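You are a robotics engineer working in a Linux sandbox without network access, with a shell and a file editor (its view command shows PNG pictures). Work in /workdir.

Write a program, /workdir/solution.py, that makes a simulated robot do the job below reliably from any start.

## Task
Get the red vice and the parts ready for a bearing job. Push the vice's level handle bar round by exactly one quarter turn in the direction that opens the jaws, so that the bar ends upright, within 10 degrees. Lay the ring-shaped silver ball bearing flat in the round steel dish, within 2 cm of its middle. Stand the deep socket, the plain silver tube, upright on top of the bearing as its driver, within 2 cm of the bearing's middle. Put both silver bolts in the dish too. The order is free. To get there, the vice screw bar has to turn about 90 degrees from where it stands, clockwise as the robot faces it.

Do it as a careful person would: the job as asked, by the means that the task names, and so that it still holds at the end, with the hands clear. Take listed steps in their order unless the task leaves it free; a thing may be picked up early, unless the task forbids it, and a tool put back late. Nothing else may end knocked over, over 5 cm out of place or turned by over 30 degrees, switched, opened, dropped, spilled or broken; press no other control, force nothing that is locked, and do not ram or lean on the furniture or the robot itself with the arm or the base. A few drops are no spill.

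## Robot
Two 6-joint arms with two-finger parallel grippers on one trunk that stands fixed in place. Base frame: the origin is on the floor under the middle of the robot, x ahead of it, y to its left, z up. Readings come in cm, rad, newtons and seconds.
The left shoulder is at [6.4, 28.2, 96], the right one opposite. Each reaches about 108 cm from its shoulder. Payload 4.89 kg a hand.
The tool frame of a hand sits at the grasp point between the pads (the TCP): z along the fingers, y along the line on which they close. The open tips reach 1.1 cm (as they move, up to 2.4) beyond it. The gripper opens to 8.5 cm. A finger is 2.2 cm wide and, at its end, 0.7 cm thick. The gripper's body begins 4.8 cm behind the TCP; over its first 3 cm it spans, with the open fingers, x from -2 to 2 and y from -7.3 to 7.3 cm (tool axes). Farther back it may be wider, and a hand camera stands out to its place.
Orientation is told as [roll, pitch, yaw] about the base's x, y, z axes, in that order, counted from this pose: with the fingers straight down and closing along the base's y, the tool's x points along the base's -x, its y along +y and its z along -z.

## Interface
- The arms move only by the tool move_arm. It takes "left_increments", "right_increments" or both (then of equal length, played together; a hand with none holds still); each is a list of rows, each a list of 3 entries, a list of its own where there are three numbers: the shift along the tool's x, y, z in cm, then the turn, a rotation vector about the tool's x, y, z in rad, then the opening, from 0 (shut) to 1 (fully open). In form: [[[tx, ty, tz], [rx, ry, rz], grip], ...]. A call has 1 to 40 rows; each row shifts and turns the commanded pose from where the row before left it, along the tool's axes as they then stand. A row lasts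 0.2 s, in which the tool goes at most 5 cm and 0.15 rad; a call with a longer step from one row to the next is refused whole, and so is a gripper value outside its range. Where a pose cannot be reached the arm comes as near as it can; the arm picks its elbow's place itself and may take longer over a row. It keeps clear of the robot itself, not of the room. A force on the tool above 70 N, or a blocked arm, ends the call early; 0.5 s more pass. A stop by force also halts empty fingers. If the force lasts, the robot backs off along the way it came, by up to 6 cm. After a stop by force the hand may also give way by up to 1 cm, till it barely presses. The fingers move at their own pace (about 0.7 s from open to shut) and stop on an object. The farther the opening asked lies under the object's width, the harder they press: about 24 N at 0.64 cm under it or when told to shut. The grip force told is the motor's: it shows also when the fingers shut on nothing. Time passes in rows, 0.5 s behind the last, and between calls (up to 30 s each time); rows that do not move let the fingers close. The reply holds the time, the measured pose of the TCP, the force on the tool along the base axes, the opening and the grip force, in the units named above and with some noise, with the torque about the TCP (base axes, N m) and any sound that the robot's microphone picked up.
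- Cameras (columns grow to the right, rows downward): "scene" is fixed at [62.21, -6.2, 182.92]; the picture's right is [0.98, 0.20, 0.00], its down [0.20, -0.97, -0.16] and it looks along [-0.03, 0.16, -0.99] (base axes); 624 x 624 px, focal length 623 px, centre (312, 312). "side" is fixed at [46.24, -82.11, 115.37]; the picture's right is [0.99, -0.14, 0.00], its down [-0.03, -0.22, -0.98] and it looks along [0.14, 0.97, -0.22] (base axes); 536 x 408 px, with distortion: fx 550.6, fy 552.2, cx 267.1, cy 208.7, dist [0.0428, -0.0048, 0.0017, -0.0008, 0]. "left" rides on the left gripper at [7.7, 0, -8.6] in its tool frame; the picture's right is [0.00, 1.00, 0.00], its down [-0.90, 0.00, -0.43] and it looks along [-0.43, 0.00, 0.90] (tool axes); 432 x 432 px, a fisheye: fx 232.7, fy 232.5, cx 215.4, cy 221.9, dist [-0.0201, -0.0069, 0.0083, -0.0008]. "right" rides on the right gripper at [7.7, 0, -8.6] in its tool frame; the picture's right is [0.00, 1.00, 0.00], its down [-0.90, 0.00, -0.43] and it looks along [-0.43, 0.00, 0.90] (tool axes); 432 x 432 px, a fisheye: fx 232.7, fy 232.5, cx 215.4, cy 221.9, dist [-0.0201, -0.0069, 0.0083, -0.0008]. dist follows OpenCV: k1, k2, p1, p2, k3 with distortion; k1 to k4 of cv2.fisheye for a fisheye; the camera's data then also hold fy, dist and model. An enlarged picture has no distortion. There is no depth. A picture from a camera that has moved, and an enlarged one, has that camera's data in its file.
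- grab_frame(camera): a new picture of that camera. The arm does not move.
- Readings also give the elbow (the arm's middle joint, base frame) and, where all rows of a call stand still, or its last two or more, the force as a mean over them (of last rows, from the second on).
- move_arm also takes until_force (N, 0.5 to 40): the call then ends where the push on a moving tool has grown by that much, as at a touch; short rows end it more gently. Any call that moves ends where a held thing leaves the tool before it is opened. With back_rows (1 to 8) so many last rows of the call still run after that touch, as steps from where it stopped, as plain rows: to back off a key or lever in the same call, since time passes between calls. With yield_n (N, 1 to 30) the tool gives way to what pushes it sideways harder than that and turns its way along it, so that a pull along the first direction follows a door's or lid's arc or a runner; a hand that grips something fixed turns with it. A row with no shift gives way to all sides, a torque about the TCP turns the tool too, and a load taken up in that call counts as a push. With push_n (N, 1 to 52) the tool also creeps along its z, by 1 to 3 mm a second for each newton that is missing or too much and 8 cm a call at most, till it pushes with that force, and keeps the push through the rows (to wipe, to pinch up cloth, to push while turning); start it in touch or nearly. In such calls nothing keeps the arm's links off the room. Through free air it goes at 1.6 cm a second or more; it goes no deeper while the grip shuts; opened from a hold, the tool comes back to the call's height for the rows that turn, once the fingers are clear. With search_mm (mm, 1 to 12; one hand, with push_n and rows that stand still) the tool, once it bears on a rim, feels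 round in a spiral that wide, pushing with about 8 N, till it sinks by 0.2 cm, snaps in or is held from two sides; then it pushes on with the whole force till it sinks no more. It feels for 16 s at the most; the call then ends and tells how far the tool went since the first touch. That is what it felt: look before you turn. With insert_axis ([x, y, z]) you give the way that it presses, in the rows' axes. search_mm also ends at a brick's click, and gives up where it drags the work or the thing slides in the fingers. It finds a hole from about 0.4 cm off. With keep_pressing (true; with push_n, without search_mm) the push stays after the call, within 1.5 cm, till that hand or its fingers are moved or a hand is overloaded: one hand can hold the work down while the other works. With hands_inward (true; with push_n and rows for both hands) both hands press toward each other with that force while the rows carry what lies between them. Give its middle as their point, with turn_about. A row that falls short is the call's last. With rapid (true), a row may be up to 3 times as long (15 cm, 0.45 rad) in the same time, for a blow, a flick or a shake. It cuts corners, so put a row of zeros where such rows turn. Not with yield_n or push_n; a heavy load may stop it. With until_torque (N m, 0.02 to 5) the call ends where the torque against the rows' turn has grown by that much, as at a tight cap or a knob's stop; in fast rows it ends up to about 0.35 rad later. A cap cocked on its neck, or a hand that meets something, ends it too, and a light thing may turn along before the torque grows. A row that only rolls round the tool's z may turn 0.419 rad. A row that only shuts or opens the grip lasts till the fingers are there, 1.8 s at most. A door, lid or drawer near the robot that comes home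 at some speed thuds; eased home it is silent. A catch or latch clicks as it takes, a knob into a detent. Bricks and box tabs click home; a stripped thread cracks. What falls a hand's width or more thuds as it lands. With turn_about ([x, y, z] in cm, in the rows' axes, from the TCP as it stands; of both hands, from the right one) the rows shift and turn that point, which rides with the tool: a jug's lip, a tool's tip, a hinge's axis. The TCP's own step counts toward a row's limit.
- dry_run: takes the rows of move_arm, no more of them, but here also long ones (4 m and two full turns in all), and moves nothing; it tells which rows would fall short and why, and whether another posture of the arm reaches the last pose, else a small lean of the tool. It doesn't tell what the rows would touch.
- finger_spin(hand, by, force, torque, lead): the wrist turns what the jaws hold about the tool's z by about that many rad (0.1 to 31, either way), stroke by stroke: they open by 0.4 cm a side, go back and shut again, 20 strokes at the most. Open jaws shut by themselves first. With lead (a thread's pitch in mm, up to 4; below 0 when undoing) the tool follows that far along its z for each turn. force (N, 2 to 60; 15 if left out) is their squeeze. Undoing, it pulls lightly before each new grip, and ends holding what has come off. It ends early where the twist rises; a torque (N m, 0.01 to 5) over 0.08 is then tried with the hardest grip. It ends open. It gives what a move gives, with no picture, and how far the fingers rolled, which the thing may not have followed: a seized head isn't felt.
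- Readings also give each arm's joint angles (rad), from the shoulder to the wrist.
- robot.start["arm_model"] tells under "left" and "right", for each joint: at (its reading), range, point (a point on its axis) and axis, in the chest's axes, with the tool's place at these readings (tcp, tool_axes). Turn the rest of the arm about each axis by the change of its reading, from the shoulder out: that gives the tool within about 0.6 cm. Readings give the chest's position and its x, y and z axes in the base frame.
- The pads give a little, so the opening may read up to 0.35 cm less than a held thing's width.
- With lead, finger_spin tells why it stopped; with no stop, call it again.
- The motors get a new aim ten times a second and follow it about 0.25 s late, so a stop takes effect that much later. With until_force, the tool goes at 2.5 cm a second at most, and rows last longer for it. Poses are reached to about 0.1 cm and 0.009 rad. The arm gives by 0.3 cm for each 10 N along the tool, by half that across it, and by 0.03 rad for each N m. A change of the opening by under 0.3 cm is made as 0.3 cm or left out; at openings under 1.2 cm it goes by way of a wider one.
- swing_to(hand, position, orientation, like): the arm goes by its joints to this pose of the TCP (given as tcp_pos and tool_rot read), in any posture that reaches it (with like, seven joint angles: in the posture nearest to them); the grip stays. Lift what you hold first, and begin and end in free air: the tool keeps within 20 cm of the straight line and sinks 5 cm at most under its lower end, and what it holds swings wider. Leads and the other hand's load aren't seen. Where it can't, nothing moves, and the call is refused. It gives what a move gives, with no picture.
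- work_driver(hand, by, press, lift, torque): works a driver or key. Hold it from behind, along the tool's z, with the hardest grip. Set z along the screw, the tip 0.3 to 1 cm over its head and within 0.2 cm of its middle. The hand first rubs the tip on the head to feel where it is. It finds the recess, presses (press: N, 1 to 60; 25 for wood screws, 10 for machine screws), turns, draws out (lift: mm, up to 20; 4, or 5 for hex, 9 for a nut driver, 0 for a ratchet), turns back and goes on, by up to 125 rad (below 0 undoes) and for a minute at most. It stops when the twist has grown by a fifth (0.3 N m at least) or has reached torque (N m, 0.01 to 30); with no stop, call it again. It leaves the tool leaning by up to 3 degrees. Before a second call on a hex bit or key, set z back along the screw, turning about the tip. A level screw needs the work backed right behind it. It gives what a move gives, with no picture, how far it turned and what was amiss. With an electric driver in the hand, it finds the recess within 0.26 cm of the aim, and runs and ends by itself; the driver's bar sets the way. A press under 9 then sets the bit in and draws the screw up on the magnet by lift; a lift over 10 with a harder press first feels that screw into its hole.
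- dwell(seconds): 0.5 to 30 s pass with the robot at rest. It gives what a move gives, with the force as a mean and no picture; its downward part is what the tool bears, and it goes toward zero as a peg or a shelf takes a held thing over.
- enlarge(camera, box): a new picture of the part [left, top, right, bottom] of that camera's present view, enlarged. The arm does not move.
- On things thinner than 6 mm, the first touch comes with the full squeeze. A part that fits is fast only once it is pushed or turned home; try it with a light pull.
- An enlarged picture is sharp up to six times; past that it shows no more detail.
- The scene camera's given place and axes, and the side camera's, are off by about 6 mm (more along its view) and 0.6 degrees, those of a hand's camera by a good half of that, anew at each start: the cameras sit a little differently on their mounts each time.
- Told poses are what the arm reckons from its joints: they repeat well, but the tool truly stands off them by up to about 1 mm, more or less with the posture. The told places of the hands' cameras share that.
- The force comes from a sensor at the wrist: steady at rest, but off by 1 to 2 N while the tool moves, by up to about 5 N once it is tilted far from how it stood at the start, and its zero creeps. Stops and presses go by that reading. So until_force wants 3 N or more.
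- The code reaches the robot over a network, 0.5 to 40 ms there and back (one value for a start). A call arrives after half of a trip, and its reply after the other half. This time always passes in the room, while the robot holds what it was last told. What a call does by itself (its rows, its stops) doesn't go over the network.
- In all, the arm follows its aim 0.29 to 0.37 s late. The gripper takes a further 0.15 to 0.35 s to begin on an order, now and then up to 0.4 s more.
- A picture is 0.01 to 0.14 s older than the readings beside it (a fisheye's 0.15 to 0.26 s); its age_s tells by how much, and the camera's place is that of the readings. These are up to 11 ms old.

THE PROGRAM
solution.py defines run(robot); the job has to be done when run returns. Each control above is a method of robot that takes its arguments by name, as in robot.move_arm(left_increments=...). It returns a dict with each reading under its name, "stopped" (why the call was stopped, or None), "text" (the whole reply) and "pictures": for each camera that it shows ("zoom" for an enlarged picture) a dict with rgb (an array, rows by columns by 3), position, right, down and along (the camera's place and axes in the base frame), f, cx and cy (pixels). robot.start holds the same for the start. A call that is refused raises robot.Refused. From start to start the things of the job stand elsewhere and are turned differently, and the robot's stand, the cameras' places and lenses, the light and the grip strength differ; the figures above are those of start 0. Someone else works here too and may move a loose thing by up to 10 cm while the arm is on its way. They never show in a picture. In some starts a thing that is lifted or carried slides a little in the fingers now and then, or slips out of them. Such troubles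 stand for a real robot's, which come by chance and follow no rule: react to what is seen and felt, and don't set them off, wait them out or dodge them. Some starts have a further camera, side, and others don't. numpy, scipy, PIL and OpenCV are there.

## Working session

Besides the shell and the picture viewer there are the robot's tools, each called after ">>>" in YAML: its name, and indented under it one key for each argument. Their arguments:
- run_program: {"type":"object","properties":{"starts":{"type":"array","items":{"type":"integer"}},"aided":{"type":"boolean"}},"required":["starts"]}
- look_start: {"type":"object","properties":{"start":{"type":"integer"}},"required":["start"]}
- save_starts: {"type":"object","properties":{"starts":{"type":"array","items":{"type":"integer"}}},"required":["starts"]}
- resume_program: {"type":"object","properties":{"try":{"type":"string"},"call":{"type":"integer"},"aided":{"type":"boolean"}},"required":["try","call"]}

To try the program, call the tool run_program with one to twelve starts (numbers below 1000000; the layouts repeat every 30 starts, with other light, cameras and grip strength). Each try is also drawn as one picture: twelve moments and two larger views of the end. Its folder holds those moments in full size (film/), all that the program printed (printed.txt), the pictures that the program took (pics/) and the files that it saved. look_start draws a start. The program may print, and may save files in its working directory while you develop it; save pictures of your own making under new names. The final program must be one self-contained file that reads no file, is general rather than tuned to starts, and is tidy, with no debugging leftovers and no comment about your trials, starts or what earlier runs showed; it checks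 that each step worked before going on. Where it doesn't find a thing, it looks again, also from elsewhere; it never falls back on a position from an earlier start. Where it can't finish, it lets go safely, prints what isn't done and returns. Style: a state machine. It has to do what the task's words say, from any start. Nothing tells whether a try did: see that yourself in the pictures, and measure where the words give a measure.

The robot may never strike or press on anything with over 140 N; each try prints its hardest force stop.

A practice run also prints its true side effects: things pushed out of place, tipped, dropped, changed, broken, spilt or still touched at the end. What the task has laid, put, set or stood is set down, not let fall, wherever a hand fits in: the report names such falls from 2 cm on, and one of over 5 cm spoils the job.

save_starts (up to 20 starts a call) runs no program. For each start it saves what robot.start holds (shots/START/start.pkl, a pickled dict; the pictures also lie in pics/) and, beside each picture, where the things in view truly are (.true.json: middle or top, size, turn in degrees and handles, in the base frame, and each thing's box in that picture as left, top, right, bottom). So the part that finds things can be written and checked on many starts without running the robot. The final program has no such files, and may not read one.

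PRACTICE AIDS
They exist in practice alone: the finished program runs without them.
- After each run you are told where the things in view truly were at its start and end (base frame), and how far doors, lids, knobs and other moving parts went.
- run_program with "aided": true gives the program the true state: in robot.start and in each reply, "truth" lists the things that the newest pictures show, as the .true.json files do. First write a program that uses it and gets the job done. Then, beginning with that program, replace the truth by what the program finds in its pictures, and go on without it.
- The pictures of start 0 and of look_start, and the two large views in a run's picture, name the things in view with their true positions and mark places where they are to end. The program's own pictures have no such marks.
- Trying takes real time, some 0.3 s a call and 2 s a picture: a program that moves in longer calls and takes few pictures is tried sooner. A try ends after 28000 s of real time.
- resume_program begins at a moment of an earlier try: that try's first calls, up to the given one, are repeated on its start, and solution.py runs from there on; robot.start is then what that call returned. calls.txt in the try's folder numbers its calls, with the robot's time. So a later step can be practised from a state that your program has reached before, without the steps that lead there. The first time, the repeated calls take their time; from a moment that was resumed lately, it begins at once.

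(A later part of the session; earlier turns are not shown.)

>>> run_program:
  starts: [324,330,342,344,346,348,355,356,337,339]
  aided: true

```text
start 324: the program ran to its end; ended at 710 s after 348 calls; force stops 0; side effects: bolt was dropped, not set down; bolt was let fall 8 cm into its place; picture: runs/040_start324/film.png
truly, at the start (base frame, cm): vice screw bar middle [55.0, 12.0, 84.6], turned to 0.0 degrees (shut 0.0, open 200.0); ball bearing race middle [84.3, -1.2, 80.6], turned -66.0 degrees; steel parts dish middle [91.6, 27.7, 82.1], turned 159.0 degrees; deep socket middle [61.9, -19.2, 83.0], turned 0.0 degrees; bolt middle [81.2, -26.0, 80.9], turned -65.0 degrees; bolt middle [87.9, -13.6, 80.9], turned -100.0 degrees; bench grinder plug middle [64.9, 29.5, 88.5], turned 90.0 degrees; vice jaw middle [62.5, 12.0, 87.0], slid to 0.0 (shut 0.0, open 8.0); bench grinder cord middle [71.3, 33.9, 81.2]; bench grinder wheels middle [83.0, 50.0, 92.5], turned to 0.0 degrees (shut 0.0, open 180.0)
truly, at the end (base frame, cm): vice screw bar middle [54.8, 12.0, 84.6], turned to 90.4 degrees (shut 0.0, open 200.0); ball bearing race middle [92.3, 30.7, 82.0], turned -112.0 degrees; steel parts dish middle [92.3, 30.7, 82.1], turned 163.0 degrees; deep socket middle [92.3, 30.8, 85.6], turned 8.0 degrees; bolt middle [88.9, 29.9, 82.2], turned 110.0 degrees; bolt middle [98.6, -15.6, 80.6], turned -97.0 degrees; bench grinder plug middle [64.9, 29.5, 88.5], turned 90.0 degrees
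truly, parts that move: vice screw bar turns from 0 (shut) to 200 (open) degrees: 0 at the start, 0 to 90.4 on the way, 90.4 at the end; vice jaw slides from 0 (shut) to 80 (open) mm: 0 at the start, 0 to 1.5 on the way, 1.5 at the end; bench grinder wheels turns from 0 (shut) to 180 (open) degrees: 0 at the start, 0 to 0 on the way, 0 at the end; shop scale tare button slides from 0 (shut) to 2 (open) mm: -0 at the start, -0 to -0 on the way, -0 at the end
Not done: both bolts in the dish.

start 330: the program ran to its end; ended at 344 s after 174 calls; force stops 0; side effects: none; picture: runs/040_start330/film.png
truly, at the start (base frame, cm): vice screw bar middle [55.0, 12.0, 84.6], turned to 0.0 degrees (shut 0.0, open 200.0); ball bearing race middle [68.1, -7.2, 80.6], turned 40.0 degrees; steel parts dish middle [83.2, 12.7, 82.1], turned 3.0 degrees; deep socket middle [67.8, -16.7, 83.0], turned -99.0 degrees; bolt middle [83.9, -11.2, 80.9], turned 125.0 degrees; bolt middle [90.3, -2.1, 80.9], turned 108.0 degrees; vice jaw middle [62.5, 12.0, 87.0], slid to 0.0 (shut 0.0, open 8.0); bench grinder plug middle [64.8, 29.5, 88.5], turned 90.0 degrees; bench grinder cord middle [71.3, 33.9, 81.2]
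truly, at the end (base frame, cm): vice screw bar middle [54.8, 12.0, 84.6], turned to 90.5 degrees (shut 0.0, open 200.0); ball bearing race middle [83.3, 12.6, 82.0], turned 85.0 degrees; steel parts dish middle [83.2, 12.7, 82.1], turned 3.0 degrees; deep socket middle [83.3, 12.6, 85.6], turned -99.0 degrees; bolt middle [79.8, 12.5, 82.3], turned 88.0 degrees; bolt middle [86.9, 13.6, 82.3], turned 106.0 degrees; bench grinder plug middle [64.8, 29.5, 88.5], turned 90.0 degrees
truly, parts that move: vice screw bar turns from 0 (shut) to 200 (open) degrees: 0 at the start, 0 to 90.5 on the way, 90.5 at the end; vice jaw slides from 0 (shut) to 80 (open) mm: 0 at the start, 0 to 1.5 on the way, 1.5 at the end; bench grinder wheels turns from 0 (shut) to 180 (open) degrees: 0 at the start, 0 to 0 on the way, 0 at the end; shop scale tare button slides from 0 (shut) to 2 (open) mm: -0 at the start, -0 to -0 on the way, -0 at the end
The job is done.

start 342: the program ran to its end; ended at 450 s after 219 calls; force stops 0; side effects: none; picture: runs/040_start342/film.png
truly, at the start (base frame, cm): vice screw bar middle [55.0, 17.0, 84.6], turned to 0.0 degrees (shut 0.0, open 200.0); ball bearing race middle [82.7, -0.5, 80.6], turned 178.0 degrees; steel parts dish middle [87.9, 26.2, 82.1], turned 113.0 degrees; deep socket middle [71.7, -22.6, 83.0], turned -142.0 degrees; bolt middle [71.0, 3.9, 80.9], turned 179.0 degrees; bolt middle [74.1, -10.0, 80.9], turned 145.0 degrees; bench grinder plug middle [64.8, 34.5, 88.5], turned 90.0 degrees; bench grinder cord middle [71.3, 38.9, 81.2]; bench grinder wheels middle [83.0, 55.0, 92.5], turned to 0.0 degrees (shut 0.0, open 180.0); vice jaw middle [62.5, 17.0, 87.0], slid to 0.0 (shut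 0.0, open 8.0)
truly, at the end (base frame, cm): vice screw bar middle [54.8, 17.0, 84.6], turned to 90.0 degrees (shut 0.0, open 200.0); ball bearing race middle [87.9, 26.2, 82.0], turned -92.0 degrees; steel parts dish middle [87.9, 26.2, 82.1], turned 113.0 degrees; deep socket middle [87.9, 26.4, 85.6], turned -142.0 degrees; bolt middle [86.2, 23.1, 82.3], turned 151.0 degrees; bolt middle [89.8, 29.4, 82.3], turned 150.0 degrees; bench grinder plug middle [64.8, 34.5, 88.5], turned 90.0 degrees
truly, parts that move: vice screw bar turns from 0 (shut) to 200 (open) degrees: 0 at the start, 0 to 90 on the way, 90 at the end; bench grinder wheels turns from 0 (shut) to 180 (open) degrees: 0 at the start, 0 to 0 on the way, 0 at the end; vice jaw slides from 0 (shut) to 80 (open) mm: 0 at the start, 0 to 1.5 on the way, 1.5 at the end; shop scale tare button slides from 0 (shut) to 2 (open) mm: -0 at the start, -0 to -0 on the way, -0 at the end
The job is done.

start 344: the program ran to its end; ended at 483 s after 235 calls; force stops 0; side effects: none; picture: runs/040_start344/film.png
truly, at the start (base frame, cm): vice screw bar middle [55.0, 7.0, 84.6], turned to 0.0 degrees (shut 0.0, open 200.0); ball bearing race middle [63.8, -13.4, 80.6], turned 58.0 degrees; steel parts dish middle [86.2, 14.1, 82.1], turned -22.0 degrees; deep socket middle [79.8, -8.9, 83.0], turned -86.0 degrees; bolt middle [71.4, -10.3, 80.9], turned -100.0 degrees; bolt middle [75.9, -2.4, 80.9], turned 76.0 degrees; bench grinder plug middle [64.8, 24.5, 88.5], turned 90.0 degrees; vice jaw middle [62.5, 7.0, 87.0], slid to 0.0 (shut 0.0, open 8.0); bench grinder cord middle [71.3, 28.9, 81.2]; bench grinder wheels middle [83.0, 45.0, 92.5], turned to 0.0 degrees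 (shut 0.0, open 180.0)
truly, at the end (base frame, cm): vice screw bar middle [54.8, 7.0, 84.6], turned to 89.7 degrees (shut 0.0, open 200.0); ball bearing race middle [86.2, 14.1, 82.0], turned 118.0 degrees; steel parts dish middle [86.2, 14.1, 82.1], turned -22.0 degrees; deep socket middle [86.3, 14.1, 85.6], turned -98.0 degrees; bolt middle [82.6, 13.0, 82.3], turned -75.0 degrees; bolt middle [89.5, 14.9, 82.3], turned -77.0 degrees; bench grinder plug middle [64.8, 24.5, 88.5], turned 90.0 degrees
truly, parts that move: vice screw bar turns from 0 (shut) to 200 (open) degrees: 0 at the start, 0 to 89.7 on the way, 89.7 at the end; vice jaw slides from 0 (shut) to 80 (open) mm: 0 at the start, 0 to 1.5 on the way, 1.5 at the end; bench grinder wheels turns from 0 (shut) to 180 (open) degrees: 0 at the start, 0 to 0 on the way, 0 at the end; shop scale tare button slides from 0 (shut) to 2 (open) mm: -0 at the start, -0 to -0 on the way, -0 at the end
The job is done.

start 346: the program ran to its end; ended at 423 s after 197 calls; force stops 0; side effects: none; picture: runs/040_start346/film.png
truly, at the start (base frame, cm): vice screw bar middle [55.0, 12.0, 84.6], turned to 0.0 degrees (shut 0.0, open 200.0); ball bearing race middle [77.7, -12.6, 80.6], turned 159.0 degrees; steel parts dish middle [95.8, 25.2, 82.1], turned -114.0 degrees; deep socket middle [83.0, -0.9, 83.0], turned -26.0 degrees; bolt middle [88.8, 8.1, 80.9], turned 170.0 degrees; bolt middle [86.8, -19.4, 80.9], turned 147.0 degrees; bench grinder plug middle [64.9, 29.5, 88.5], turned 90.0 degrees; bench grinder cord middle [71.3, 33.9, 81.2]; vice jaw middle [62.5, 12.0, 87.0], slid to 0.0 (shut 0.0, open 8.0); bench grinder wheels middle [83.0, 50.0, 92.5], turned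 to 0.0 degrees (shut 0.0, open 180.0)
truly, at the end (base frame, cm): vice screw bar middle [54.8, 12.0, 84.6], turned to 90.3 degrees (shut 0.0, open 200.0); ball bearing race middle [95.9, 25.1, 82.0], turned -111.0 degrees; steel parts dish middle [95.8, 25.2, 82.1], turned -114.0 degrees; deep socket middle [95.7, 25.2, 85.6], turned 4.0 degrees; bolt middle [95.0, 22.4, 82.3], turned 149.0 degrees; bolt middle [94.9, 29.3, 82.3], turned -170.0 degrees; bench grinder plug middle [64.9, 29.5, 88.5], turned 90.0 degrees
truly, parts that move: vice screw bar turns from 0 (shut) to 200 (open) degrees: 0 at the start, 0 to 90.3 on the way, 90.3 at the end; vice jaw slides from 0 (shut) to 80 (open) mm: 0 at the start, 0 to 1.5 on the way, 1.5 at the end; bench grinder wheels turns from 0 (shut) to 180 (open) degrees: 0 at the start, 0 to 0 on the way, 0 at the end; shop scale tare button slides from 0 (shut) to 2 (open) mm: -0 at the start, -0 to -0 on the way, -0 at the end
The job is done.

start 348: the program ran to its end; ended at 493 s after 223 calls; force stops 0; side effects: none; picture: runs/040_start348/film.png
truly, at the start (base frame, cm): vice screw bar middle [55.0, 12.0, 84.6], turned to 0.0 degrees (shut 0.0, open 200.0); ball bearing race middle [90.1, -3.0, 80.6], turned -60.0 degrees; steel parts dish middle [88.1, 25.1, 82.1], turned 120.0 degrees; deep socket middle [71.0, -24.9, 83.0], turned -150.0 degrees; bolt middle [65.1, -8.5, 80.9], turned -170.0 degrees; bolt middle [92.9, -22.1, 80.9], turned -5.0 degrees; bench grinder plug middle [64.9, 29.5, 88.5], turned 90.0 degrees; vice jaw middle [62.5, 12.0, 87.0], slid to 0.0 (shut 0.0, open 8.0); bench grinder cord middle [71.3, 33.9, 81.2]; bench grinder wheels middle [83.0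, 50.0, 92.5], turned to 0.0 degrees (shut 0.0, open 180.0)
truly, at the end (base frame, cm): vice screw bar middle [54.8, 12.0, 84.6], turned to 90.1 degrees (shut 0.0, open 200.0); ball bearing race middle [88.0, 25.1, 82.0], turned 30.0 degrees; steel parts dish middle [88.1, 25.1, 82.1], turned 120.0 degrees; deep socket middle [88.1, 25.1, 85.6], turned -158.0 degrees; bolt middle [90.1, 28.3, 82.3], turned 150.0 degrees; bolt middle [86.3, 21.8, 82.3], turned -30.0 degrees; bench grinder plug middle [64.9, 29.5, 88.5], turned 90.0 degrees
truly, parts that move: vice screw bar turns from 0 (shut) to 200 (open) degrees: 0 at the start, 0 to 90.1 on the way, 90.1 at the end; vice jaw slides from 0 (shut) to 80 (open) mm: 0 at the start, 0 to 1.5 on the way, 1.5 at the end; bench grinder wheels turns from 0 (shut) to 180 (open) degrees: 0 at the start, 0 to 0 on the way, 0 at the end; shop scale tare button slides from 0 (shut) to 2 (open) mm: -0 at the start, -0 to -0 on the way, -0 at the end
The job is done.

start 355: the program ran to its end; ended at 560 s after 282 calls; force stops 0; side effects: none; picture: runs/040_start355/film.png
truly, at the start (base frame, cm): vice screw bar middle [55.0, 17.0, 84.6], turned to 0.0 degrees (shut 0.0, open 200.0); ball bearing race middle [94.1, 12.9, 80.6], turned -88.0 degrees; steel parts dish middle [90.3, 28.4, 82.1], turned -47.0 degrees; deep socket middle [74.0, 5.2, 83.0], turned 74.0 degrees; bolt middle [84.4, -19.2, 80.9], turned -37.0 degrees; bolt middle [83.1, -7.6, 80.9], turned 122.0 degrees; bench grinder plug middle [64.9, 34.5, 88.5], turned 90.0 degrees; vice jaw middle [62.5, 17.0, 87.0], slid to 0.0 (shut 0.0, open 8.0); bench grinder cord middle [71.3, 38.9, 81.2]; bench grinder wheels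 middle [83.0, 55.0, 92.5], turned to 0.0 degrees (shut 0.0, open 180.0)
truly, at the end (base frame, cm): vice screw bar middle [54.8, 17.0, 84.6], turned to 89.3 degrees (shut 0.0, open 200.0); ball bearing race middle [90.0, 29.6, 82.0], turned 42.0 degrees; steel parts dish middle [89.8, 29.7, 82.1], turned -47.0 degrees; deep socket middle [90.1, 29.6, 85.6], turned 89.0 degrees; bolt middle [88.8, 33.5, 82.3], turned 21.0 degrees; bolt middle [92.7, 27.9, 82.2], turned 43.0 degrees; bench grinder plug middle [64.9, 34.5, 88.5], turned 90.0 degrees
truly, parts that move: vice screw bar turns from 0 (shut) to 200 (open) degrees: 0 at the start, 0 to 89.3 on the way, 89.3 at the end; vice jaw slides from 0 (shut) to 80 (open) mm: 0 at the start, 0 to 1.5 on the way, 1.5 at the end; bench grinder wheels turns from 0 (shut) to 180 (open) degrees: 0 at the start, 0 to 0 on the way, 0 at the end; shop scale tare button slides from 0 (shut) to 2 (open) mm: -0 at the start, -0 to -0 on the way, -0 at the end
The job is done.

start 356: the program ran to its end; ended at 547 s after 265 calls; force stops 0; side effects: none; picture: runs/040_start356/film.png
truly, at the start (base frame, cm): vice screw bar middle [55.0, 17.0, 84.6], turned to 0.0 degrees (shut 0.0, open 200.0); ball bearing race middle [93.3, 2.0, 80.6], turned 155.0 degrees; steel parts dish middle [88.8, 20.4, 82.1], turned 104.0 degrees; deep socket middle [87.2, -9.5, 83.0], turned 157.0 degrees; bolt middle [70.5, -13.6, 80.9], turned -50.0 degrees; bolt middle [61.3, -5.8, 80.9], turned -88.0 degrees; bench grinder plug middle [64.9, 34.5, 88.5], turned 90.0 degrees; vice jaw middle [62.5, 17.0, 87.0], slid to 0.0 (shut 0.0, open 8.0); bench grinder cord middle [71.3, 38.9, 81.2]; bench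 grinder wheels middle [83.0, 55.0, 92.5], turned to 0.0 degrees (shut 0.0, open 180.0)
truly, at the end (base frame, cm): vice screw bar middle [54.8, 17.0, 84.6], turned to 90.7 degrees (shut 0.0, open 200.0); ball bearing race middle [88.8, 20.6, 82.0], turned -132.0 degrees; steel parts dish middle [88.8, 20.4, 82.1], turned 104.0 degrees; deep socket middle [89.1, 20.6, 85.6], turned 158.0 degrees; bolt middle [86.2, 18.0, 82.3], turned -45.0 degrees; bolt middle [91.4, 23.0, 82.1], turned -49.0 degrees; bench grinder plug middle [64.9, 34.5, 88.5], turned 90.0 degrees
truly, parts that move: vice screw bar turns from 0 (shut) to 200 (open) degrees: 0 at the start, 0 to 90.7 on the way, 90.7 at the end; vice jaw slides from 0 (shut) to 80 (open) mm: 0 at the start, 0 to 1.5 on the way, 1.5 at the end; bench grinder wheels turns from 0 (shut) to 180 (open) degrees: 0 at the start, 0 to 0 on the way, 0 at the end; shop scale tare button slides from 0 (shut) to 2 (open) mm: -0 at the start, -0 to -0 on the way, -0 at the end
The job is done.

start 337: the program ran to its end; ended at 436 s after 218 calls; force stops 0; side effects: none; picture: runs/040_start337/film.png
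truly, at the start (base frame, cm): vice screw bar middle [55.0, 12.0, 84.6], turned to 0.0 degrees (shut 0.0, open 200.0); ball bearing race middle [64.2, -22.5, 80.6], turned -81.0 degrees; steel parts dish middle [83.7, 5.0, 82.1], turned -75.0 degrees; deep socket middle [71.7, -15.8, 83.0], turned -73.0 degrees; bolt middle [71.0, -7.2, 80.9], turned 115.0 degrees; bolt middle [82.0, -17.9, 80.9], turned -81.0 degrees; bench grinder plug middle [64.9, 29.5, 88.5], turned 90.0 degrees; vice jaw middle [62.5, 12.0, 87.0], slid to 0.0 (shut 0.0, open 8.0); bench grinder cord middle [71.3, 33.9, 81.2]; bench grinder wheels middle [83.0, 50.0, 92.5], turned to 0.0 degrees (shut 0.0, open 180.0)
truly, at the end (base frame, cm): vice screw bar middle [54.8, 12.0, 84.6], turned to 90.5 degrees (shut 0.0, open 200.0); ball bearing race middle [83.8, 5.0, 82.0], turned -51.0 degrees; steel parts dish middle [83.7, 5.0, 82.1], turned -75.0 degrees; deep socket middle [83.8, 5.1, 85.6], turned -67.0 degrees; bolt middle [80.2, 5.9, 82.3], turned 73.0 degrees; bolt middle [87.2, 4.1, 82.3], turned -105.0 degrees; bench grinder plug middle [64.9, 29.5, 88.5], turned 90.0 degrees
truly, parts that move: vice screw bar turns from 0 (shut) to 200 (open) degrees: 0 at the start, 0 to 90.5 on the way, 90.5 at the end; vice jaw slides from 0 (shut) to 80 (open) mm: 0 at the start, 0 to 1.5 on the way, 1.5 at the end; bench grinder wheels turns from 0 (shut) to 180 (open) degrees: 0 at the start, 0 to 0 on the way, 0 at the end; shop scale tare button slides from 0 (shut) to 2 (open) mm: -0 at the start, -0 to -0 on the way, -0 at the end
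The job is done.

start 339: the program ran to its end; ended at 319 s after 160 calls; force stops 0; side effects: none; picture: runs/040_start339/film.png
truly, at the start (base frame, cm): vice screw bar middle [55.0, 7.0, 84.6], turned to 0.0 degrees (shut 0.0, open 200.0); ball bearing race middle [89.4, -28.6, 80.6], turned -44.0 degrees; steel parts dish middle [84.7, 6.4, 82.1], turned -59.0 degrees; deep socket middle [84.1, -11.9, 83.0], turned 97.0 degrees; bolt middle [92.2, -10.2, 80.9], turned -157.0 degrees; bolt middle [78.4, -11.8, 80.9], turned 179.0 degrees; bench grinder plug middle [64.8, 24.5, 88.5], turned 90.0 degrees; vice jaw middle [62.5, 7.0, 87.0], slid to 0.0 (shut 0.0, open 8.0); bench grinder cord middle [71.3, 28.9, 81.2]; bench grinder wheels middle [83.0, 45.0, 92.5], turned to 0.0 degrees (shut 0.0, open 180.0)
truly, at the end (base frame, cm): vice screw bar middle [54.8, 7.0, 84.6], turned to 89.6 degrees (shut 0.0, open 200.0); ball bearing race middle [84.5, 6.4, 82.0], turned 47.0 degrees; steel parts dish middle [84.7, 6.4, 82.1], turned -59.0 degrees; deep socket middle [84.6, 6.2, 85.6], turned 97.0 degrees; bolt middle [85.7, 3.2, 82.3], turned -166.0 degrees; bolt middle [83.8, 10.1, 82.3], turned -164.0 degrees; bench grinder plug middle [64.8, 24.5, 88.5], turned 90.0 degrees
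truly, parts that move: vice screw bar turns from 0 (shut) to 200 (open) degrees: 0 at the start, 0 to 89.6 on the way, 89.6 at the end; vice jaw slides from 0 (shut) to 80 (open) mm: 0 at the start, 0 to 1.5 on the way, 1.5 at the end; bench grinder wheels turns from 0 (shut) to 180 (open) degrees: 0 at the start, 0 to 0 on the way, 0 at the end; shop scale tare button slides from 0 (shut) to 2 (open) mm: -0 at the start, -0 to -0 on the way, -0 at the end
The job is done.
```

```bash
cd /workdir; cp dev/solution_033.py solution.py; for d in runs/040_*; do echo $d; grep -E '^(INJ|choose>appr|back_off|grasp>|approach>(surv|choose)|recover|    EXC)' $d/log.txt | awk '/open 7.5|open 6.7/{print; n=2; next} /^choose/{n=0} /^INJ|back_off|EXC|recover|grasp>surv/{print; next} n>0{print; n--}' | cut -c1-190; done
```

```text
runs/040_start324
INJ [[96.4, -16.15, 79.99]] -98.39009732277192 1
choose>approach [130 cpu 32] right bolt[87.91, -13.83, 80.84] h77 s0.62 bench [87.73, -13.79, 82.32, 0.0, -0.44, -0.23] open 7.5 -> [96.21, -16.12, 82.32, 0.0, -0.44, -0.15] cost 2.8
grasp>carry [150 cpu 32] w 4.44
recover>survey [152 cpu 32] 
INJ [[96.4, -14.42, 79.99]] -93.32057539046305 1
choose>approach [157 cpu 36] right bolt[88.1, -14.19, 80.84] h73 s0.57 bench [87.92, -14.13, 82.32, 0.0, -0.44, -0.3] open 7.5 -> [96.21, -14.4, 82.32, 0.0, -0.44, -0.06] cost 2.4
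grasp>carry [177 cpu 37] w 5.76
recover>survey [250 cpu 55] 
choose>approach [364 cpu 118] right bolt[96.55, -14.51, 80.84] h87 s0.66 bench [96.36, -14.5, 82.32, 0.0, -0.44, -0.05] open 7.5 -> [74.71, -9.17, 82.32, 0.0, -0.44, 0.93] cost 3.2
grasp>carry [401 cpu 119] w 5.71
recover>survey [408 cpu 119] 
recover>survey [485 cpu 127] 
runs/040_start330
INJ [[96.4, -15.09, 79.99]] -81.6484430961293 1
choose>approach [126 cpu 29] right bolt[89.99, -2.22, 80.84] h-69 s0.60 bench [88.87, -2.62, 82.32, 0.0, -0.44, 0.35] open 7.5 -> [95.22, -15.27, 82.32, 0.0, -0.44, 0.15] cost 8.5
grasp>survey [150 cpu 30] w 7.51
runs/040_start337
INJ [[95.2, -17.85, 79.99]] -83.3581289604827 1
choose>approach [129 cpu 30] right bolt[70.94, -7.28, 80.84] h-62 s0.59 bench [71.05, -7.22, 82.25, 0.0, -0.26, 0.47] open 6.7 -> [95.32, -17.83, 82.25, 0.0, -0.26, 0.12] cost 16.9
grasp>carry [151 cpu 31] w 5.80
choose>approach [228 cpu 52] right bolt[95.13, -17.78, 80.84] h-83 s0.64 bench [95.1, -17.78, 82.29, 0.0, -0.35, 0.12] open 7.5 -> [70.37, -4.73, 82.29, 0.0, -0.35, 0.94] cost 2.9
grasp>carry [258 cpu 52] w 5.76
runs/040_start339
runs/040_start342
INJ [[96.4, -11.24, 79.97]] -97.93767955820562 1
choose>approach [126 cpu 28] right bolt[70.83, 3.86, 80.82] h0 s0.63 bench [70.83, 3.17, 82.3, 0.0, -0.44, 1.57] open 7.5 -> [95.72, -11.14, 82.3, 0.0, -0.44, -0.14] cost 10.6
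grasp>carry [147 cpu 28] w 5.74
choose>approach [228 cpu 48] right bolt[96.11, -11.09, 80.82] h-100 s0.45 bench [95.59, -11.0, 82.27, 0.0, -0.35, -0.17] open 7.5 -> [74.36, -8.88, 82.27, 0.0, -0.35, 0.94] cost 6.1
grasp>carry [258 cpu 49] w 5.74
runs/040_start344
INJ [[96.4, -17.1, 79.96]] -92.5741417511522 1
choose>approach [125 cpu 29] right bolt[75.66, -2.28, 80.81] h-103 s0.59 bench [76.34, -2.44, 82.29, 0.0, -0.44, 2.91] open 7.5 -> [95.71, -17.07, 82.29, 0.0, -0.44, -0.04] cost 8.2
grasp>carry [150 cpu 29] w 5.71
recover>survey [161 cpu 30] 
INJ [[96.0, -17.78, 79.96]] -98.2413800163037 1
choose>approach [166 cpu 33] right bolt[94.44, -16.66, 80.81] h106 s0.55 bench [94.26, -16.72, 82.29, 0.0, -0.44, 0.3] open 7.5 -> [95.81, -17.75, 82.29, 0.0, -0.44, -0.14] cost 4.9
grasp>carry [191 cpu 34] w 5.77
choose>approach [266 cpu 56] right bolt[96.07, -17.72, 80.81] h83 s0.55 bench [95.88, -17.69, 82.29, 0.0, -0.44, -0.12] open 7.5 -> [71.01, -7.74, 82.29, 0.0, -0.44, 0.92] cost 5.8
grasp>carry [295 cpu 56] w 5.77
runs/040_start346
INJ [[96.4, -11.28, 79.94]] -91.08649087206369 1
choose>approach [129 cpu 32] right bolt[88.9, 7.95, 80.79] h-7 s0.53 bench [88.85, 7.6, 82.27, 0.0, -0.52, 1.45] open 7.5 -> [96.04, -11.27, 82.27, 0.0, -0.52, -0.02] cost 3.6
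grasp>carry [152 cpu 32] w 5.73
choose>approach [231 cpu 53] right bolt[96.58, -11.35, 80.79] h-90 s0.59 bench [96.39, -11.35, 82.27, 0.0, -0.44, -0.0] open 7.5 -> [70.48, -5.02, 82.27, 0.0, -0.44, 0.94] cost 4.0
grasp>carry [264 cpu 54] w 5.76
runs/040_start348
INJ [[96.4, -10.51, 79.96]] -98.13255326235684 1
choose>approach [138 cpu 38] right bolt[65.06, -8.5, 80.81] h9 s0.61 bench [65.18, -9.17, 82.29, 0.0, -0.44, 1.75] open 7.5 -> [95.72, -10.41, 82.29, 0.0, -0.44, -0.14] cost 5.2
grasp>carry [159 cpu 38] w 5.72
choose>approach [237 cpu 67] right bolt[96.13, -10.43, 80.81] h-97 s0.57 bench [95.94, -10.41, 82.29, 0.0, -0.44, -0.12] open 7.5 -> [70.03, -15.5, 82.29, 0.0, -0.44, 0.84] cost 4.9
grasp>carry [273 cpu 68] w 5.76
runs/040_start355
INJ [[96.4, -10.41, 79.99]] -98.32307063840166 1
choose>approach [132 cpu 31] right bolt[83.09, -7.73, 80.84] h-56 s0.60 bench [82.93, -7.83, 82.32, 0.0, -0.44, 0.58] open 7.5 -> [96.21, -10.38, 82.32, 0.0, -0.44, -0.15] cost 4.3
grasp>carry [152 cpu 32] w 5.73
recover>survey [161 cpu 32] 
recover>survey [273 cpu 53] 
recover>survey [315 cpu 69] 
recover>survey [352 cpu 81] 
runs/040_start356
INJ [[96.0, -9.94, 79.88]] -78.36533621962326 1
choose>approach [136 cpu 36] right bolt[61.31, -5.86, 80.73] h92 s0.58 bench [61.12, -5.87, 82.21, 0.0, -0.44, 0.05] open 7.5 -> [95.81, -9.98, 82.21, 0.0, -0.44, 0.2] cost 2.8
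grasp>carry [157 cpu 37] w 5.76
recover>survey [164 cpu 37] 
INJ [[96.4, -7.37, 79.88]] -80.91431809996807 1
choose>approach [169 cpu 42] right bolt[66.62, -6.6, 80.73] h83 s0.62 bench [65.59, -6.48, 82.2, 0.0, -0.61, -0.12] open 7.5 -> [95.38, -7.54, 82.2, 0.0, -0.61, 0.16] cost 9.3
grasp>carry [191 cpu 42] w 5.71
grasp>survey [245 cpu 54] w 2.69
choose>approach [251 cpu 67] right bolt[96.37, -7.25, 80.73] h100 s0.63 bench [95.85, -7.34, 82.18, 0.0, -0.35, 0.17] open 7.5 -> [79.43, -2.85, 82.18, 0.0, -0.35, 1.03] cost 5.6
grasp>carry [287 cpu 67] w 5.76
recover>survey [298 cpu 67] 
recover>survey [432 cpu 93] 
```

```bash
cd /workdir; grep -v '^      pic' runs/040_start324/log.txt | cut -c1-290 | sed -n 22,110p
```

```text
grasp>carry [177 cpu 37] w 5.76
carry>set_down [182 cpu 37] 
    stop right stopped in row 16 (right hand): TOUCH; the commanded pose now lies on  err [0.04, 0.06, 2.11] w 5.76 F [-0.2, -0.1, 0.9]
set_down>survey [193 cpu 37] 
survey>choose [199 cpu 42] dish[91.8, 27.68] bearing[84.41, -1.33, 80.59] h0 s0.74 bolt[81.21, -26.31, 80.84] h113 s0.57 socket[61.93, -19.41, 82.99] h0 s0.76 bolt[96.55, -14.51, 80.84] h87 s0.66
choose>approach [199 cpu 54] left bolt[81.21, -26.31, 80.84] h113 s0.57 DISH [80.48, -25.47, 83.11, 0.14, -0.44, -1.17] open 2.7 -> [90.01, 30.43, 84.42, 0.31, -0.44, 0.26] cost 3.8
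approach>grasp [224 cpu 54] bolt[81.31, -26.21, 80.84] h113 s0.35 | truth g race[84.3, -1.2, 80.6] y-66 t0 s dish[91.6, 27.7, 82.1] y159 t0 socket[61.9, -19.2, 83.0] y0 t0 bolt[81.2, -26.0, 80.9] y-65 t0 bolt[96.5, -14.3, 80.9] y-91 t0
grasp>carry [234 cpu 54] w 1.01
carry>check_rim [240 cpu 54] 
check_rim>carry [240 cpu 54] dish[91.8, 27.68] DISH out 8.2 | truth g race[84.3, -1.2, 80.6] y-66 t0 s dish[91.6, 27.7, 82.1] y159 t0 socket[61.9, -19.2, 83.0] y0 t0 bolt[89.0, 19.9, 87.0] y3 t8 bolt[96.5, -14.3, 80.9] y-91 t0
carry>check_rim [241 cpu 54] 
check_rim>carry [241 cpu 55] dish[91.8, 27.68] DISH out 6.3 | truth g race[84.3, -1.2, 80.6] y-66 t0 s dish[91.6, 27.7, 82.1] y159 t0 socket[61.9, -19.2, 83.0] y0 t0 bolt[89.3, 21.8, 86.7] y6 t8 bolt[96.5, -14.3, 80.9] y-91 t0
carry>check_rim [243 cpu 55] 
check_rim>carry [243 cpu 55] dish[91.8, 27.68] DISH out 4.7 | truth g race[84.3, -1.2, 80.6] y-66 t0 s dish[91.6, 27.7, 82.1] y159 t0 socket[61.9, -19.2, 83.0] y0 t0 bolt[89.6, 23.4, 86.6] y8 t9 bolt[96.5, -14.3, 80.9] y-91 t0
    stop left stopped in row 7 (left hand): the held thing left the tool; the comman err [-0.03, 0.02, 0.06] w 0.0 F [0.7, -0.4, 0.7]
carry>recover [248 cpu 55] 
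recover>survey [250 cpu 55] 
survey>choose [255 cpu 77] dish[92.4, 30.28] bearing[84.41, -1.33, 80.59] h0 s0.74 socket[61.93, -19.36, 82.99] h0 s0.75 bolt[96.55, -14.51, 80.84] h87 s0.66 bolt[91.45, 34.88, 82.24] h-153 s0.35
choose>approach [255 cpu 77] left bolt[91.45, 34.88, 82.24] h-153 s0.35 DISH [91.32, 34.27, 84.48, 0.21, -0.17, 0.47] open 1.9 -> [91.21, 33.26, 84.41, 0.31, -0.17, 0.26] cost 10.1
approach>survey [290 cpu 78] bolt[91.45, 34.88, 82.24] h-153 s0.35 | truth g race[84.3, -1.2, 80.6] y-66 t0 s dish[92.3, 30.7, 82.1] y163 t0 socket[61.9, -19.2, 83.0] y0 t0 bolt[91.2, 34.9, 82.2] y29 t60 bolt[96.5, -14.3, 80.9] y-91 t0
survey>choose [296 cpu 101] dish[92.45, 30.68] bearing[84.41, -1.33, 80.59] h0 s0.74 socket[61.93, -19.36, 82.99] h0 s0.77 bolt[96.55, -14.51, 80.84] h87 s0.66 bolt[91.45, 34.88, 82.24] h-153 s0.34
choose>approach [296 cpu 102] left bolt[91.45, 34.88, 82.24] h-153 s0.34 DISH [91.32, 34.25, 84.56, -0.21, 0.17, -2.67] open 2.7 -> [89.42, 29.44, 84.6, -0.1, 0.17, -1.31] cost 7.2
approach>grasp [335 cpu 103] bolt[91.2, 34.78, 82.24] h-153 s0.54 | truth g race[84.3, -1.2, 80.6] y-66 t0 s dish[92.3, 30.7, 82.1] y163 t0 socket[61.9, -19.2, 83.0] y0 t0 bolt[91.2, 34.9, 82.2] y29 t60 bolt[96.5, -14.3, 80.9] y-91 t0
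grasp>carry [344 cpu 103] w 0.96
carry>aim [348 cpu 103] 
aim>set_down [348 cpu 103] bolt[91.2, 34.78, 82.24] h-153 s0.54 | truth g race[84.3, -1.2, 80.6] y-66 t0 s dish[92.3, 30.7, 82.1] y163 t0 socket[61.9, -19.2, 83.0] y0 t0 bolt[88.9, 29.8, 85.8] y110 t65 bolt[96.5, -14.3, 80.9] y-91 t0
    stop left stopped in row 17 (left hand): TOUCH; the commanded pose now lies on t err [-0.04, 0.09, 0.94] w 0.96 F [-0.1, -0.3, 0.5]
set_down>survey [360 cpu 103] 
survey>choose [364 cpu 107] dish[92.45, 30.68] bolt[89.05, 29.93, 82.24] h-69 s0.46 bearing[84.41, -1.33, 80.59] h0 s0.74 socket[61.93, -19.36, 82.99] h0 s0.77 bolt[96.55, -14.51, 80.84] h87 s0.66
choose>approach [364 cpu 118] right bolt[96.55, -14.51, 80.84] h87 s0.66 bench [96.36, -14.5, 82.32, 0.0, -0.44, -0.05] open 7.5 -> [74.71, -9.17, 82.32, 0.0, -0.44, 0.93] cost 3.2
approach>grasp [392 cpu 119] bolt[96.4, -14.46, 80.84] h87 s0.65 | truth g race[84.3, -1.2, 80.6] y-66 t0 s dish[92.3, 30.7, 82.1] y163 t0 socket[61.9, -19.2, 83.0] y0 t0 bolt[88.9, 29.9, 82.2] y110 t60 bolt[96.5, -14.3, 80.9] y-91 t0
grasp>carry [401 cpu 119] w 5.71
    stop right stopped in row 5 (right hand): the held thing left the tool; the comma err [21.5, -5.19, 10.09] w 4.01 F [-0.6, -0.1, -0.2]
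carry>recover [406 cpu 119] 
recover>survey [408 cpu 119] 
survey>choose [413 cpu 122] dish[92.45, 30.68] bolt[89.05, 29.93, 82.24] h-69 s0.46 bearing[84.41, -1.33, 80.59] h0 s0.74 socket[61.93, -19.36, 82.99] h0 s0.76 bolt[98.4, -15.75, 80.84] h77 s0.63
choose>approach [413 cpu 123] left bearing[84.41, -1.33, 80.59] h0 s0.74 DISH [84.5, -1.18, 82.54, 0.0, 0.09, 1.05] open 5.7 -> [92.62, 30.73, 83.94, 0.0, 0.09, 0.26] cost 1.7
approach>grasp [424 cpu 123] bearing[84.46, -1.08, 80.59] h0 s0.67 | truth g race[84.3, -1.2, 80.6] y-66 t0 s dish[92.3, 30.7, 82.1] y163 t0 socket[61.9, -19.2, 83.0] y0 t0 bolt[88.9, 29.9, 82.2] y110 t60 bolt[98.6, -15.6, 80.6] y-97 t119
grasp>carry [433 cpu 123] w 3.91
carry>aim [438 cpu 123] 
aim>set_down [438 cpu 123] bearing[84.46, -1.08, 80.59] h0 s0.67 | truth g race[92.1, 30.6, 85.7] y-111 t0 s dish[92.3, 30.7, 82.1] y163 t0 socket[61.9, -19.2, 83.0] y0 t0 bolt[88.9, 29.9, 82.2] y110 t60 bolt[98.6, -15.6, 80.6] y-97 t119
    stop left stopped in row 16 (left hand): TOUCH; the commanded pose now lies on t err [0.02, 0.0, 0.86] w 3.91 F [-0.1, -0.2, 0.0]
set_down>survey [450 cpu 123] 
survey>choose [455 cpu 126] dish[92.45, 30.68] bearing[92.45, 30.83, 81.99] h0 s0.71 bolt[89.1, 29.93, 82.24] h-69 s0.55 socket[61.93, -19.41, 82.99] h0 s0.76 bolt[98.4, -15.75, 80.84] h77 s0.63
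choose>approach [455 cpu 127] left socket[61.93, -19.41, 82.99] h0 s0.76 DISH [61.93, -19.41, 84.59, 0.0, 0.0, -0.79] open 4.2 -> [92.45, 30.83, 87.19, 0.0, 0.0, -0.52] cost 0.1
approach>grasp [467 cpu 127] socket[62.13, -19.26, 82.99] h0 s0.74 | truth g race[92.3, 30.7, 82.0] y-112 t0 s dish[92.3, 30.7, 82.1] y163 t0 socket[61.9, -19.2, 83.0] y0 t0 bolt[88.9, 29.9, 82.2] y110 t60 bolt[98.6, -15.6, 80.6] y-97 t119
grasp>carry [477 cpu 127] w 2.47
    stop left stopped in row 14 (left hand): the held thing left the tool; the comma err [-17.39, -28.8, -0.66] w 0.0 F [0.6, 0.5, -0.1]
carry>recover [483 cpu 127] 
recover>survey [485 cpu 127] 
survey>choose [489 cpu 152] dish[92.45, 30.68] bearing[92.45, 30.83, 81.99] h0 s0.72 bolt[89.1, 29.93, 82.24] h-69 s0.55 bolt[98.4, -15.75, 80.84] h77 s0.63 socket~[76.26, 2.23, 81.24] h53 s0.67
choose>approach [489 cpu 154] left socket~[76.26, 2.23, 81.24] h53 s0.67 bench [74.86, 0.37, 82.67, 0.0, -0.79, 0.93] open 4.2 -> [75.54, -3.78, 85.32, 0.0, 0.79, 1.05] cost 2.1
approach>choose [527 cpu 154] socket~[76.26, 2.23, 81.24] h53 s0.67 | truth g race[92.3, 30.7, 82.0] y-112 t0 s dish[92.3, 30.7, 82.1] y163 t0 socket[76.2, 2.3, 81.2] y-38 t90 bolt[88.9, 29.9, 82.2] y110 t60 bolt[98.6, -15.6, 80.6] y-97 t119
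choose>approach [527 cpu 156] left socket~[76.36, 2.53, 81.24] h53 s0.38 bench [76.65, 2.31, 83.3, 0.0, 0.17, -0.65] open 7.7 -> [75.12, -5.22, 83.3, 0.0, 0.17, -0.6] cost 0.6
approach>grasp [538 cpu 156] socket~[76.31, 2.33, 81.24] h50 s0.51 | truth g race[92.3, 30.7, 82.0] y-112 t0 s dish[92.3, 30.7, 82.1] y163 t0 socket[76.2, 2.3, 81.2] y-38 t90 bolt[88.9, 29.9, 82.2] y110 t60 bolt[98.6, -15.6, 80.6] y-97 t119
grasp>carry [546 cpu 156] w 6.05
carry>set_down [549 cpu 156] 
    stop left stopped in row 23 (left hand): TOUCH; the commanded pose now lies on t err [0.05, -0.04, 2.05] w 6.05 F [0.1, 0.1, 0.8]
set_down>survey [561 cpu 156] 
survey>choose [567 cpu 183] dish[92.45, 30.68] bearing[92.45, 30.83, 81.99] h0 s0.71 bolt[89.1, 29.93, 82.24] h-69 s0.55 bolt[98.4, -15.75, 80.84] h77 s0.63 socket~[74.93, -5.14, 81.24] h-123 s0.60
choose>approach [567 cpu 184] right socket~[74.93, -5.14, 81.24] h-123 s0.60 bench [73.94, -6.67, 82.82, 0.0, -0.52, 0.99] open 4.2 -> [75.61, -8.39, 84.8, 0.0, 1.05, -1.05] cost 0.4
approach>choose [602 cpu 185] socket~[74.93, -5.14, 81.24] h-123 s0.60 | truth g race[92.3, 30.7, 82.0] y-112 t0 s dish[92.3, 30.7, 82.1] y163 t0 socket[74.8, -5.0, 81.2] y-33 t90 bolt[88.9, 29.9, 82.2] y110 t60 bolt[98.6, -15.6, 80.6] y-97 t119
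choose>approach [602 cpu 186] left socket~[74.83, -5.19, 81.24] h56 s0.47 bench [75.82, -3.67, 82.82, 0.0, -0.52, -2.15] open 4.2 -> [73.45, -9.81, 84.8, 0.0, 1.05, -2.62] cost 0.5
approach>grasp [616 cpu 186] socket~[74.88, -5.14, 81.24] h56 s0.38 | truth g race[92.3, 30.7, 82.0] y-112 t0 s dish[92.3, 30.7, 82.1] y163 t0 socket[74.8, -5.0, 81.2] y-33 t90 bolt[88.9, 29.9, 82.2] y110 t60 bolt[98.6, -15.6, 80.6] y-97 t119
grasp>carry [625 cpu 186] w 2.33
carry>set_down [630 cpu 186] 
    stop left stopped in row 34 (left hand): TOUCH; the commanded pose now lies on t err [-0.08, -0.11, 2.02] w 2.33 F [-0.2, -1.0, 2.4]
set_down>survey [644 cpu 186] 
survey>choose [651 cpu 189] dish[92.45, 30.68] bearing[92.45, 30.83, 81.99] h0 s0.71 bolt[89.1, 29.93, 82.24] h-69 s0.55 bolt[98.4, -15.75, 80.84] h77 s0.63 socket[74.95, -9.12, 82.99] h0 s0.79
choose>approach [651 cpu 190] left socket[74.95, -9.12, 82.99] h0 s0.79 DISH [74.95, -9.12, 84.59, 0.0, 0.0, -0.52] open 4.2 -> [92.45, 30.83, 87.19, 0.0, 0.0, -0.52] cost 0.1
approach>grasp [664 cpu 190] socket[75.1, -9.07, 82.99] h0 s0.72 | truth g race[92.3, 30.7, 82.0] y-112 t0 s dish[92.3, 30.7, 82.1] y163 t0 socket[74.9, -9.0, 83.0] y8 t0 bolt[88.9, 29.9, 82.2] y110 t60 bolt[98.6, -15.6, 80.6] y-97 t119
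grasp>carry [673 cpu 190] w 2.47
carry>aim [679 cpu 190] 
aim>set_down [679 cpu 191] socket[75.1, -9.07, 82.99] h0 s0.72 | truth g race[92.3, 30.7, 82.0] y-112 t0 s dish[92.3, 30.7, 82.1] y163 t0 socket[92.4, 30.8, 90.3] y8 t0 bolt[88.9, 29.9, 82.2] y110 t60 bolt[98.6, -15.6, 80.6] y-97 t119
    stop left stopped in row 8 (left hand): TOUCH; the commanded pose now lies on th err [0.01, -0.02, 0.88] w 2.47 F [0.5, 0.6, -0.6]
set_down>survey [696 cpu 191] 
survey>choose [702 cpu 193] dish[92.45, 30.68] bearing[92.42, 30.79, 81.99] h0 s0.56 socket[92.47, 30.84, 85.59] h0 s0.83 bolt[89.1, 29.93, 82.24] h-69 s0.57 bolt[98.4, -15.75, 80.84] h77 s0.63
choose>survey [702 cpu 194] 
survey>choose [702 cpu 196] dish[92.45, 30.68] bearing[92.42, 30.79, 81.99] h0 s0.56 socket[92.47, 30.84, 85.59] h0 s0.83 bolt[89.1, 29.93, 82.24] h-69 s0.57 bolt[98.4, -15.75, 80.84] h77 s0.63
choose>survey [702 cpu 197] 
survey>choose [702 cpu 200] dish[92.45, 30.68] bearing[92.42, 30.79, 81.99] h0 s0.56 socket[92.47, 30.84, 85.59] h0 s0.84 bolt[89.1, 29.93, 82.24] h-69 s0.57 bolt[98.4, -15.75, 80.84] h77 s0.63
choose>finish [702 cpu 200] 
finish>None [702 cpu 200] 
```

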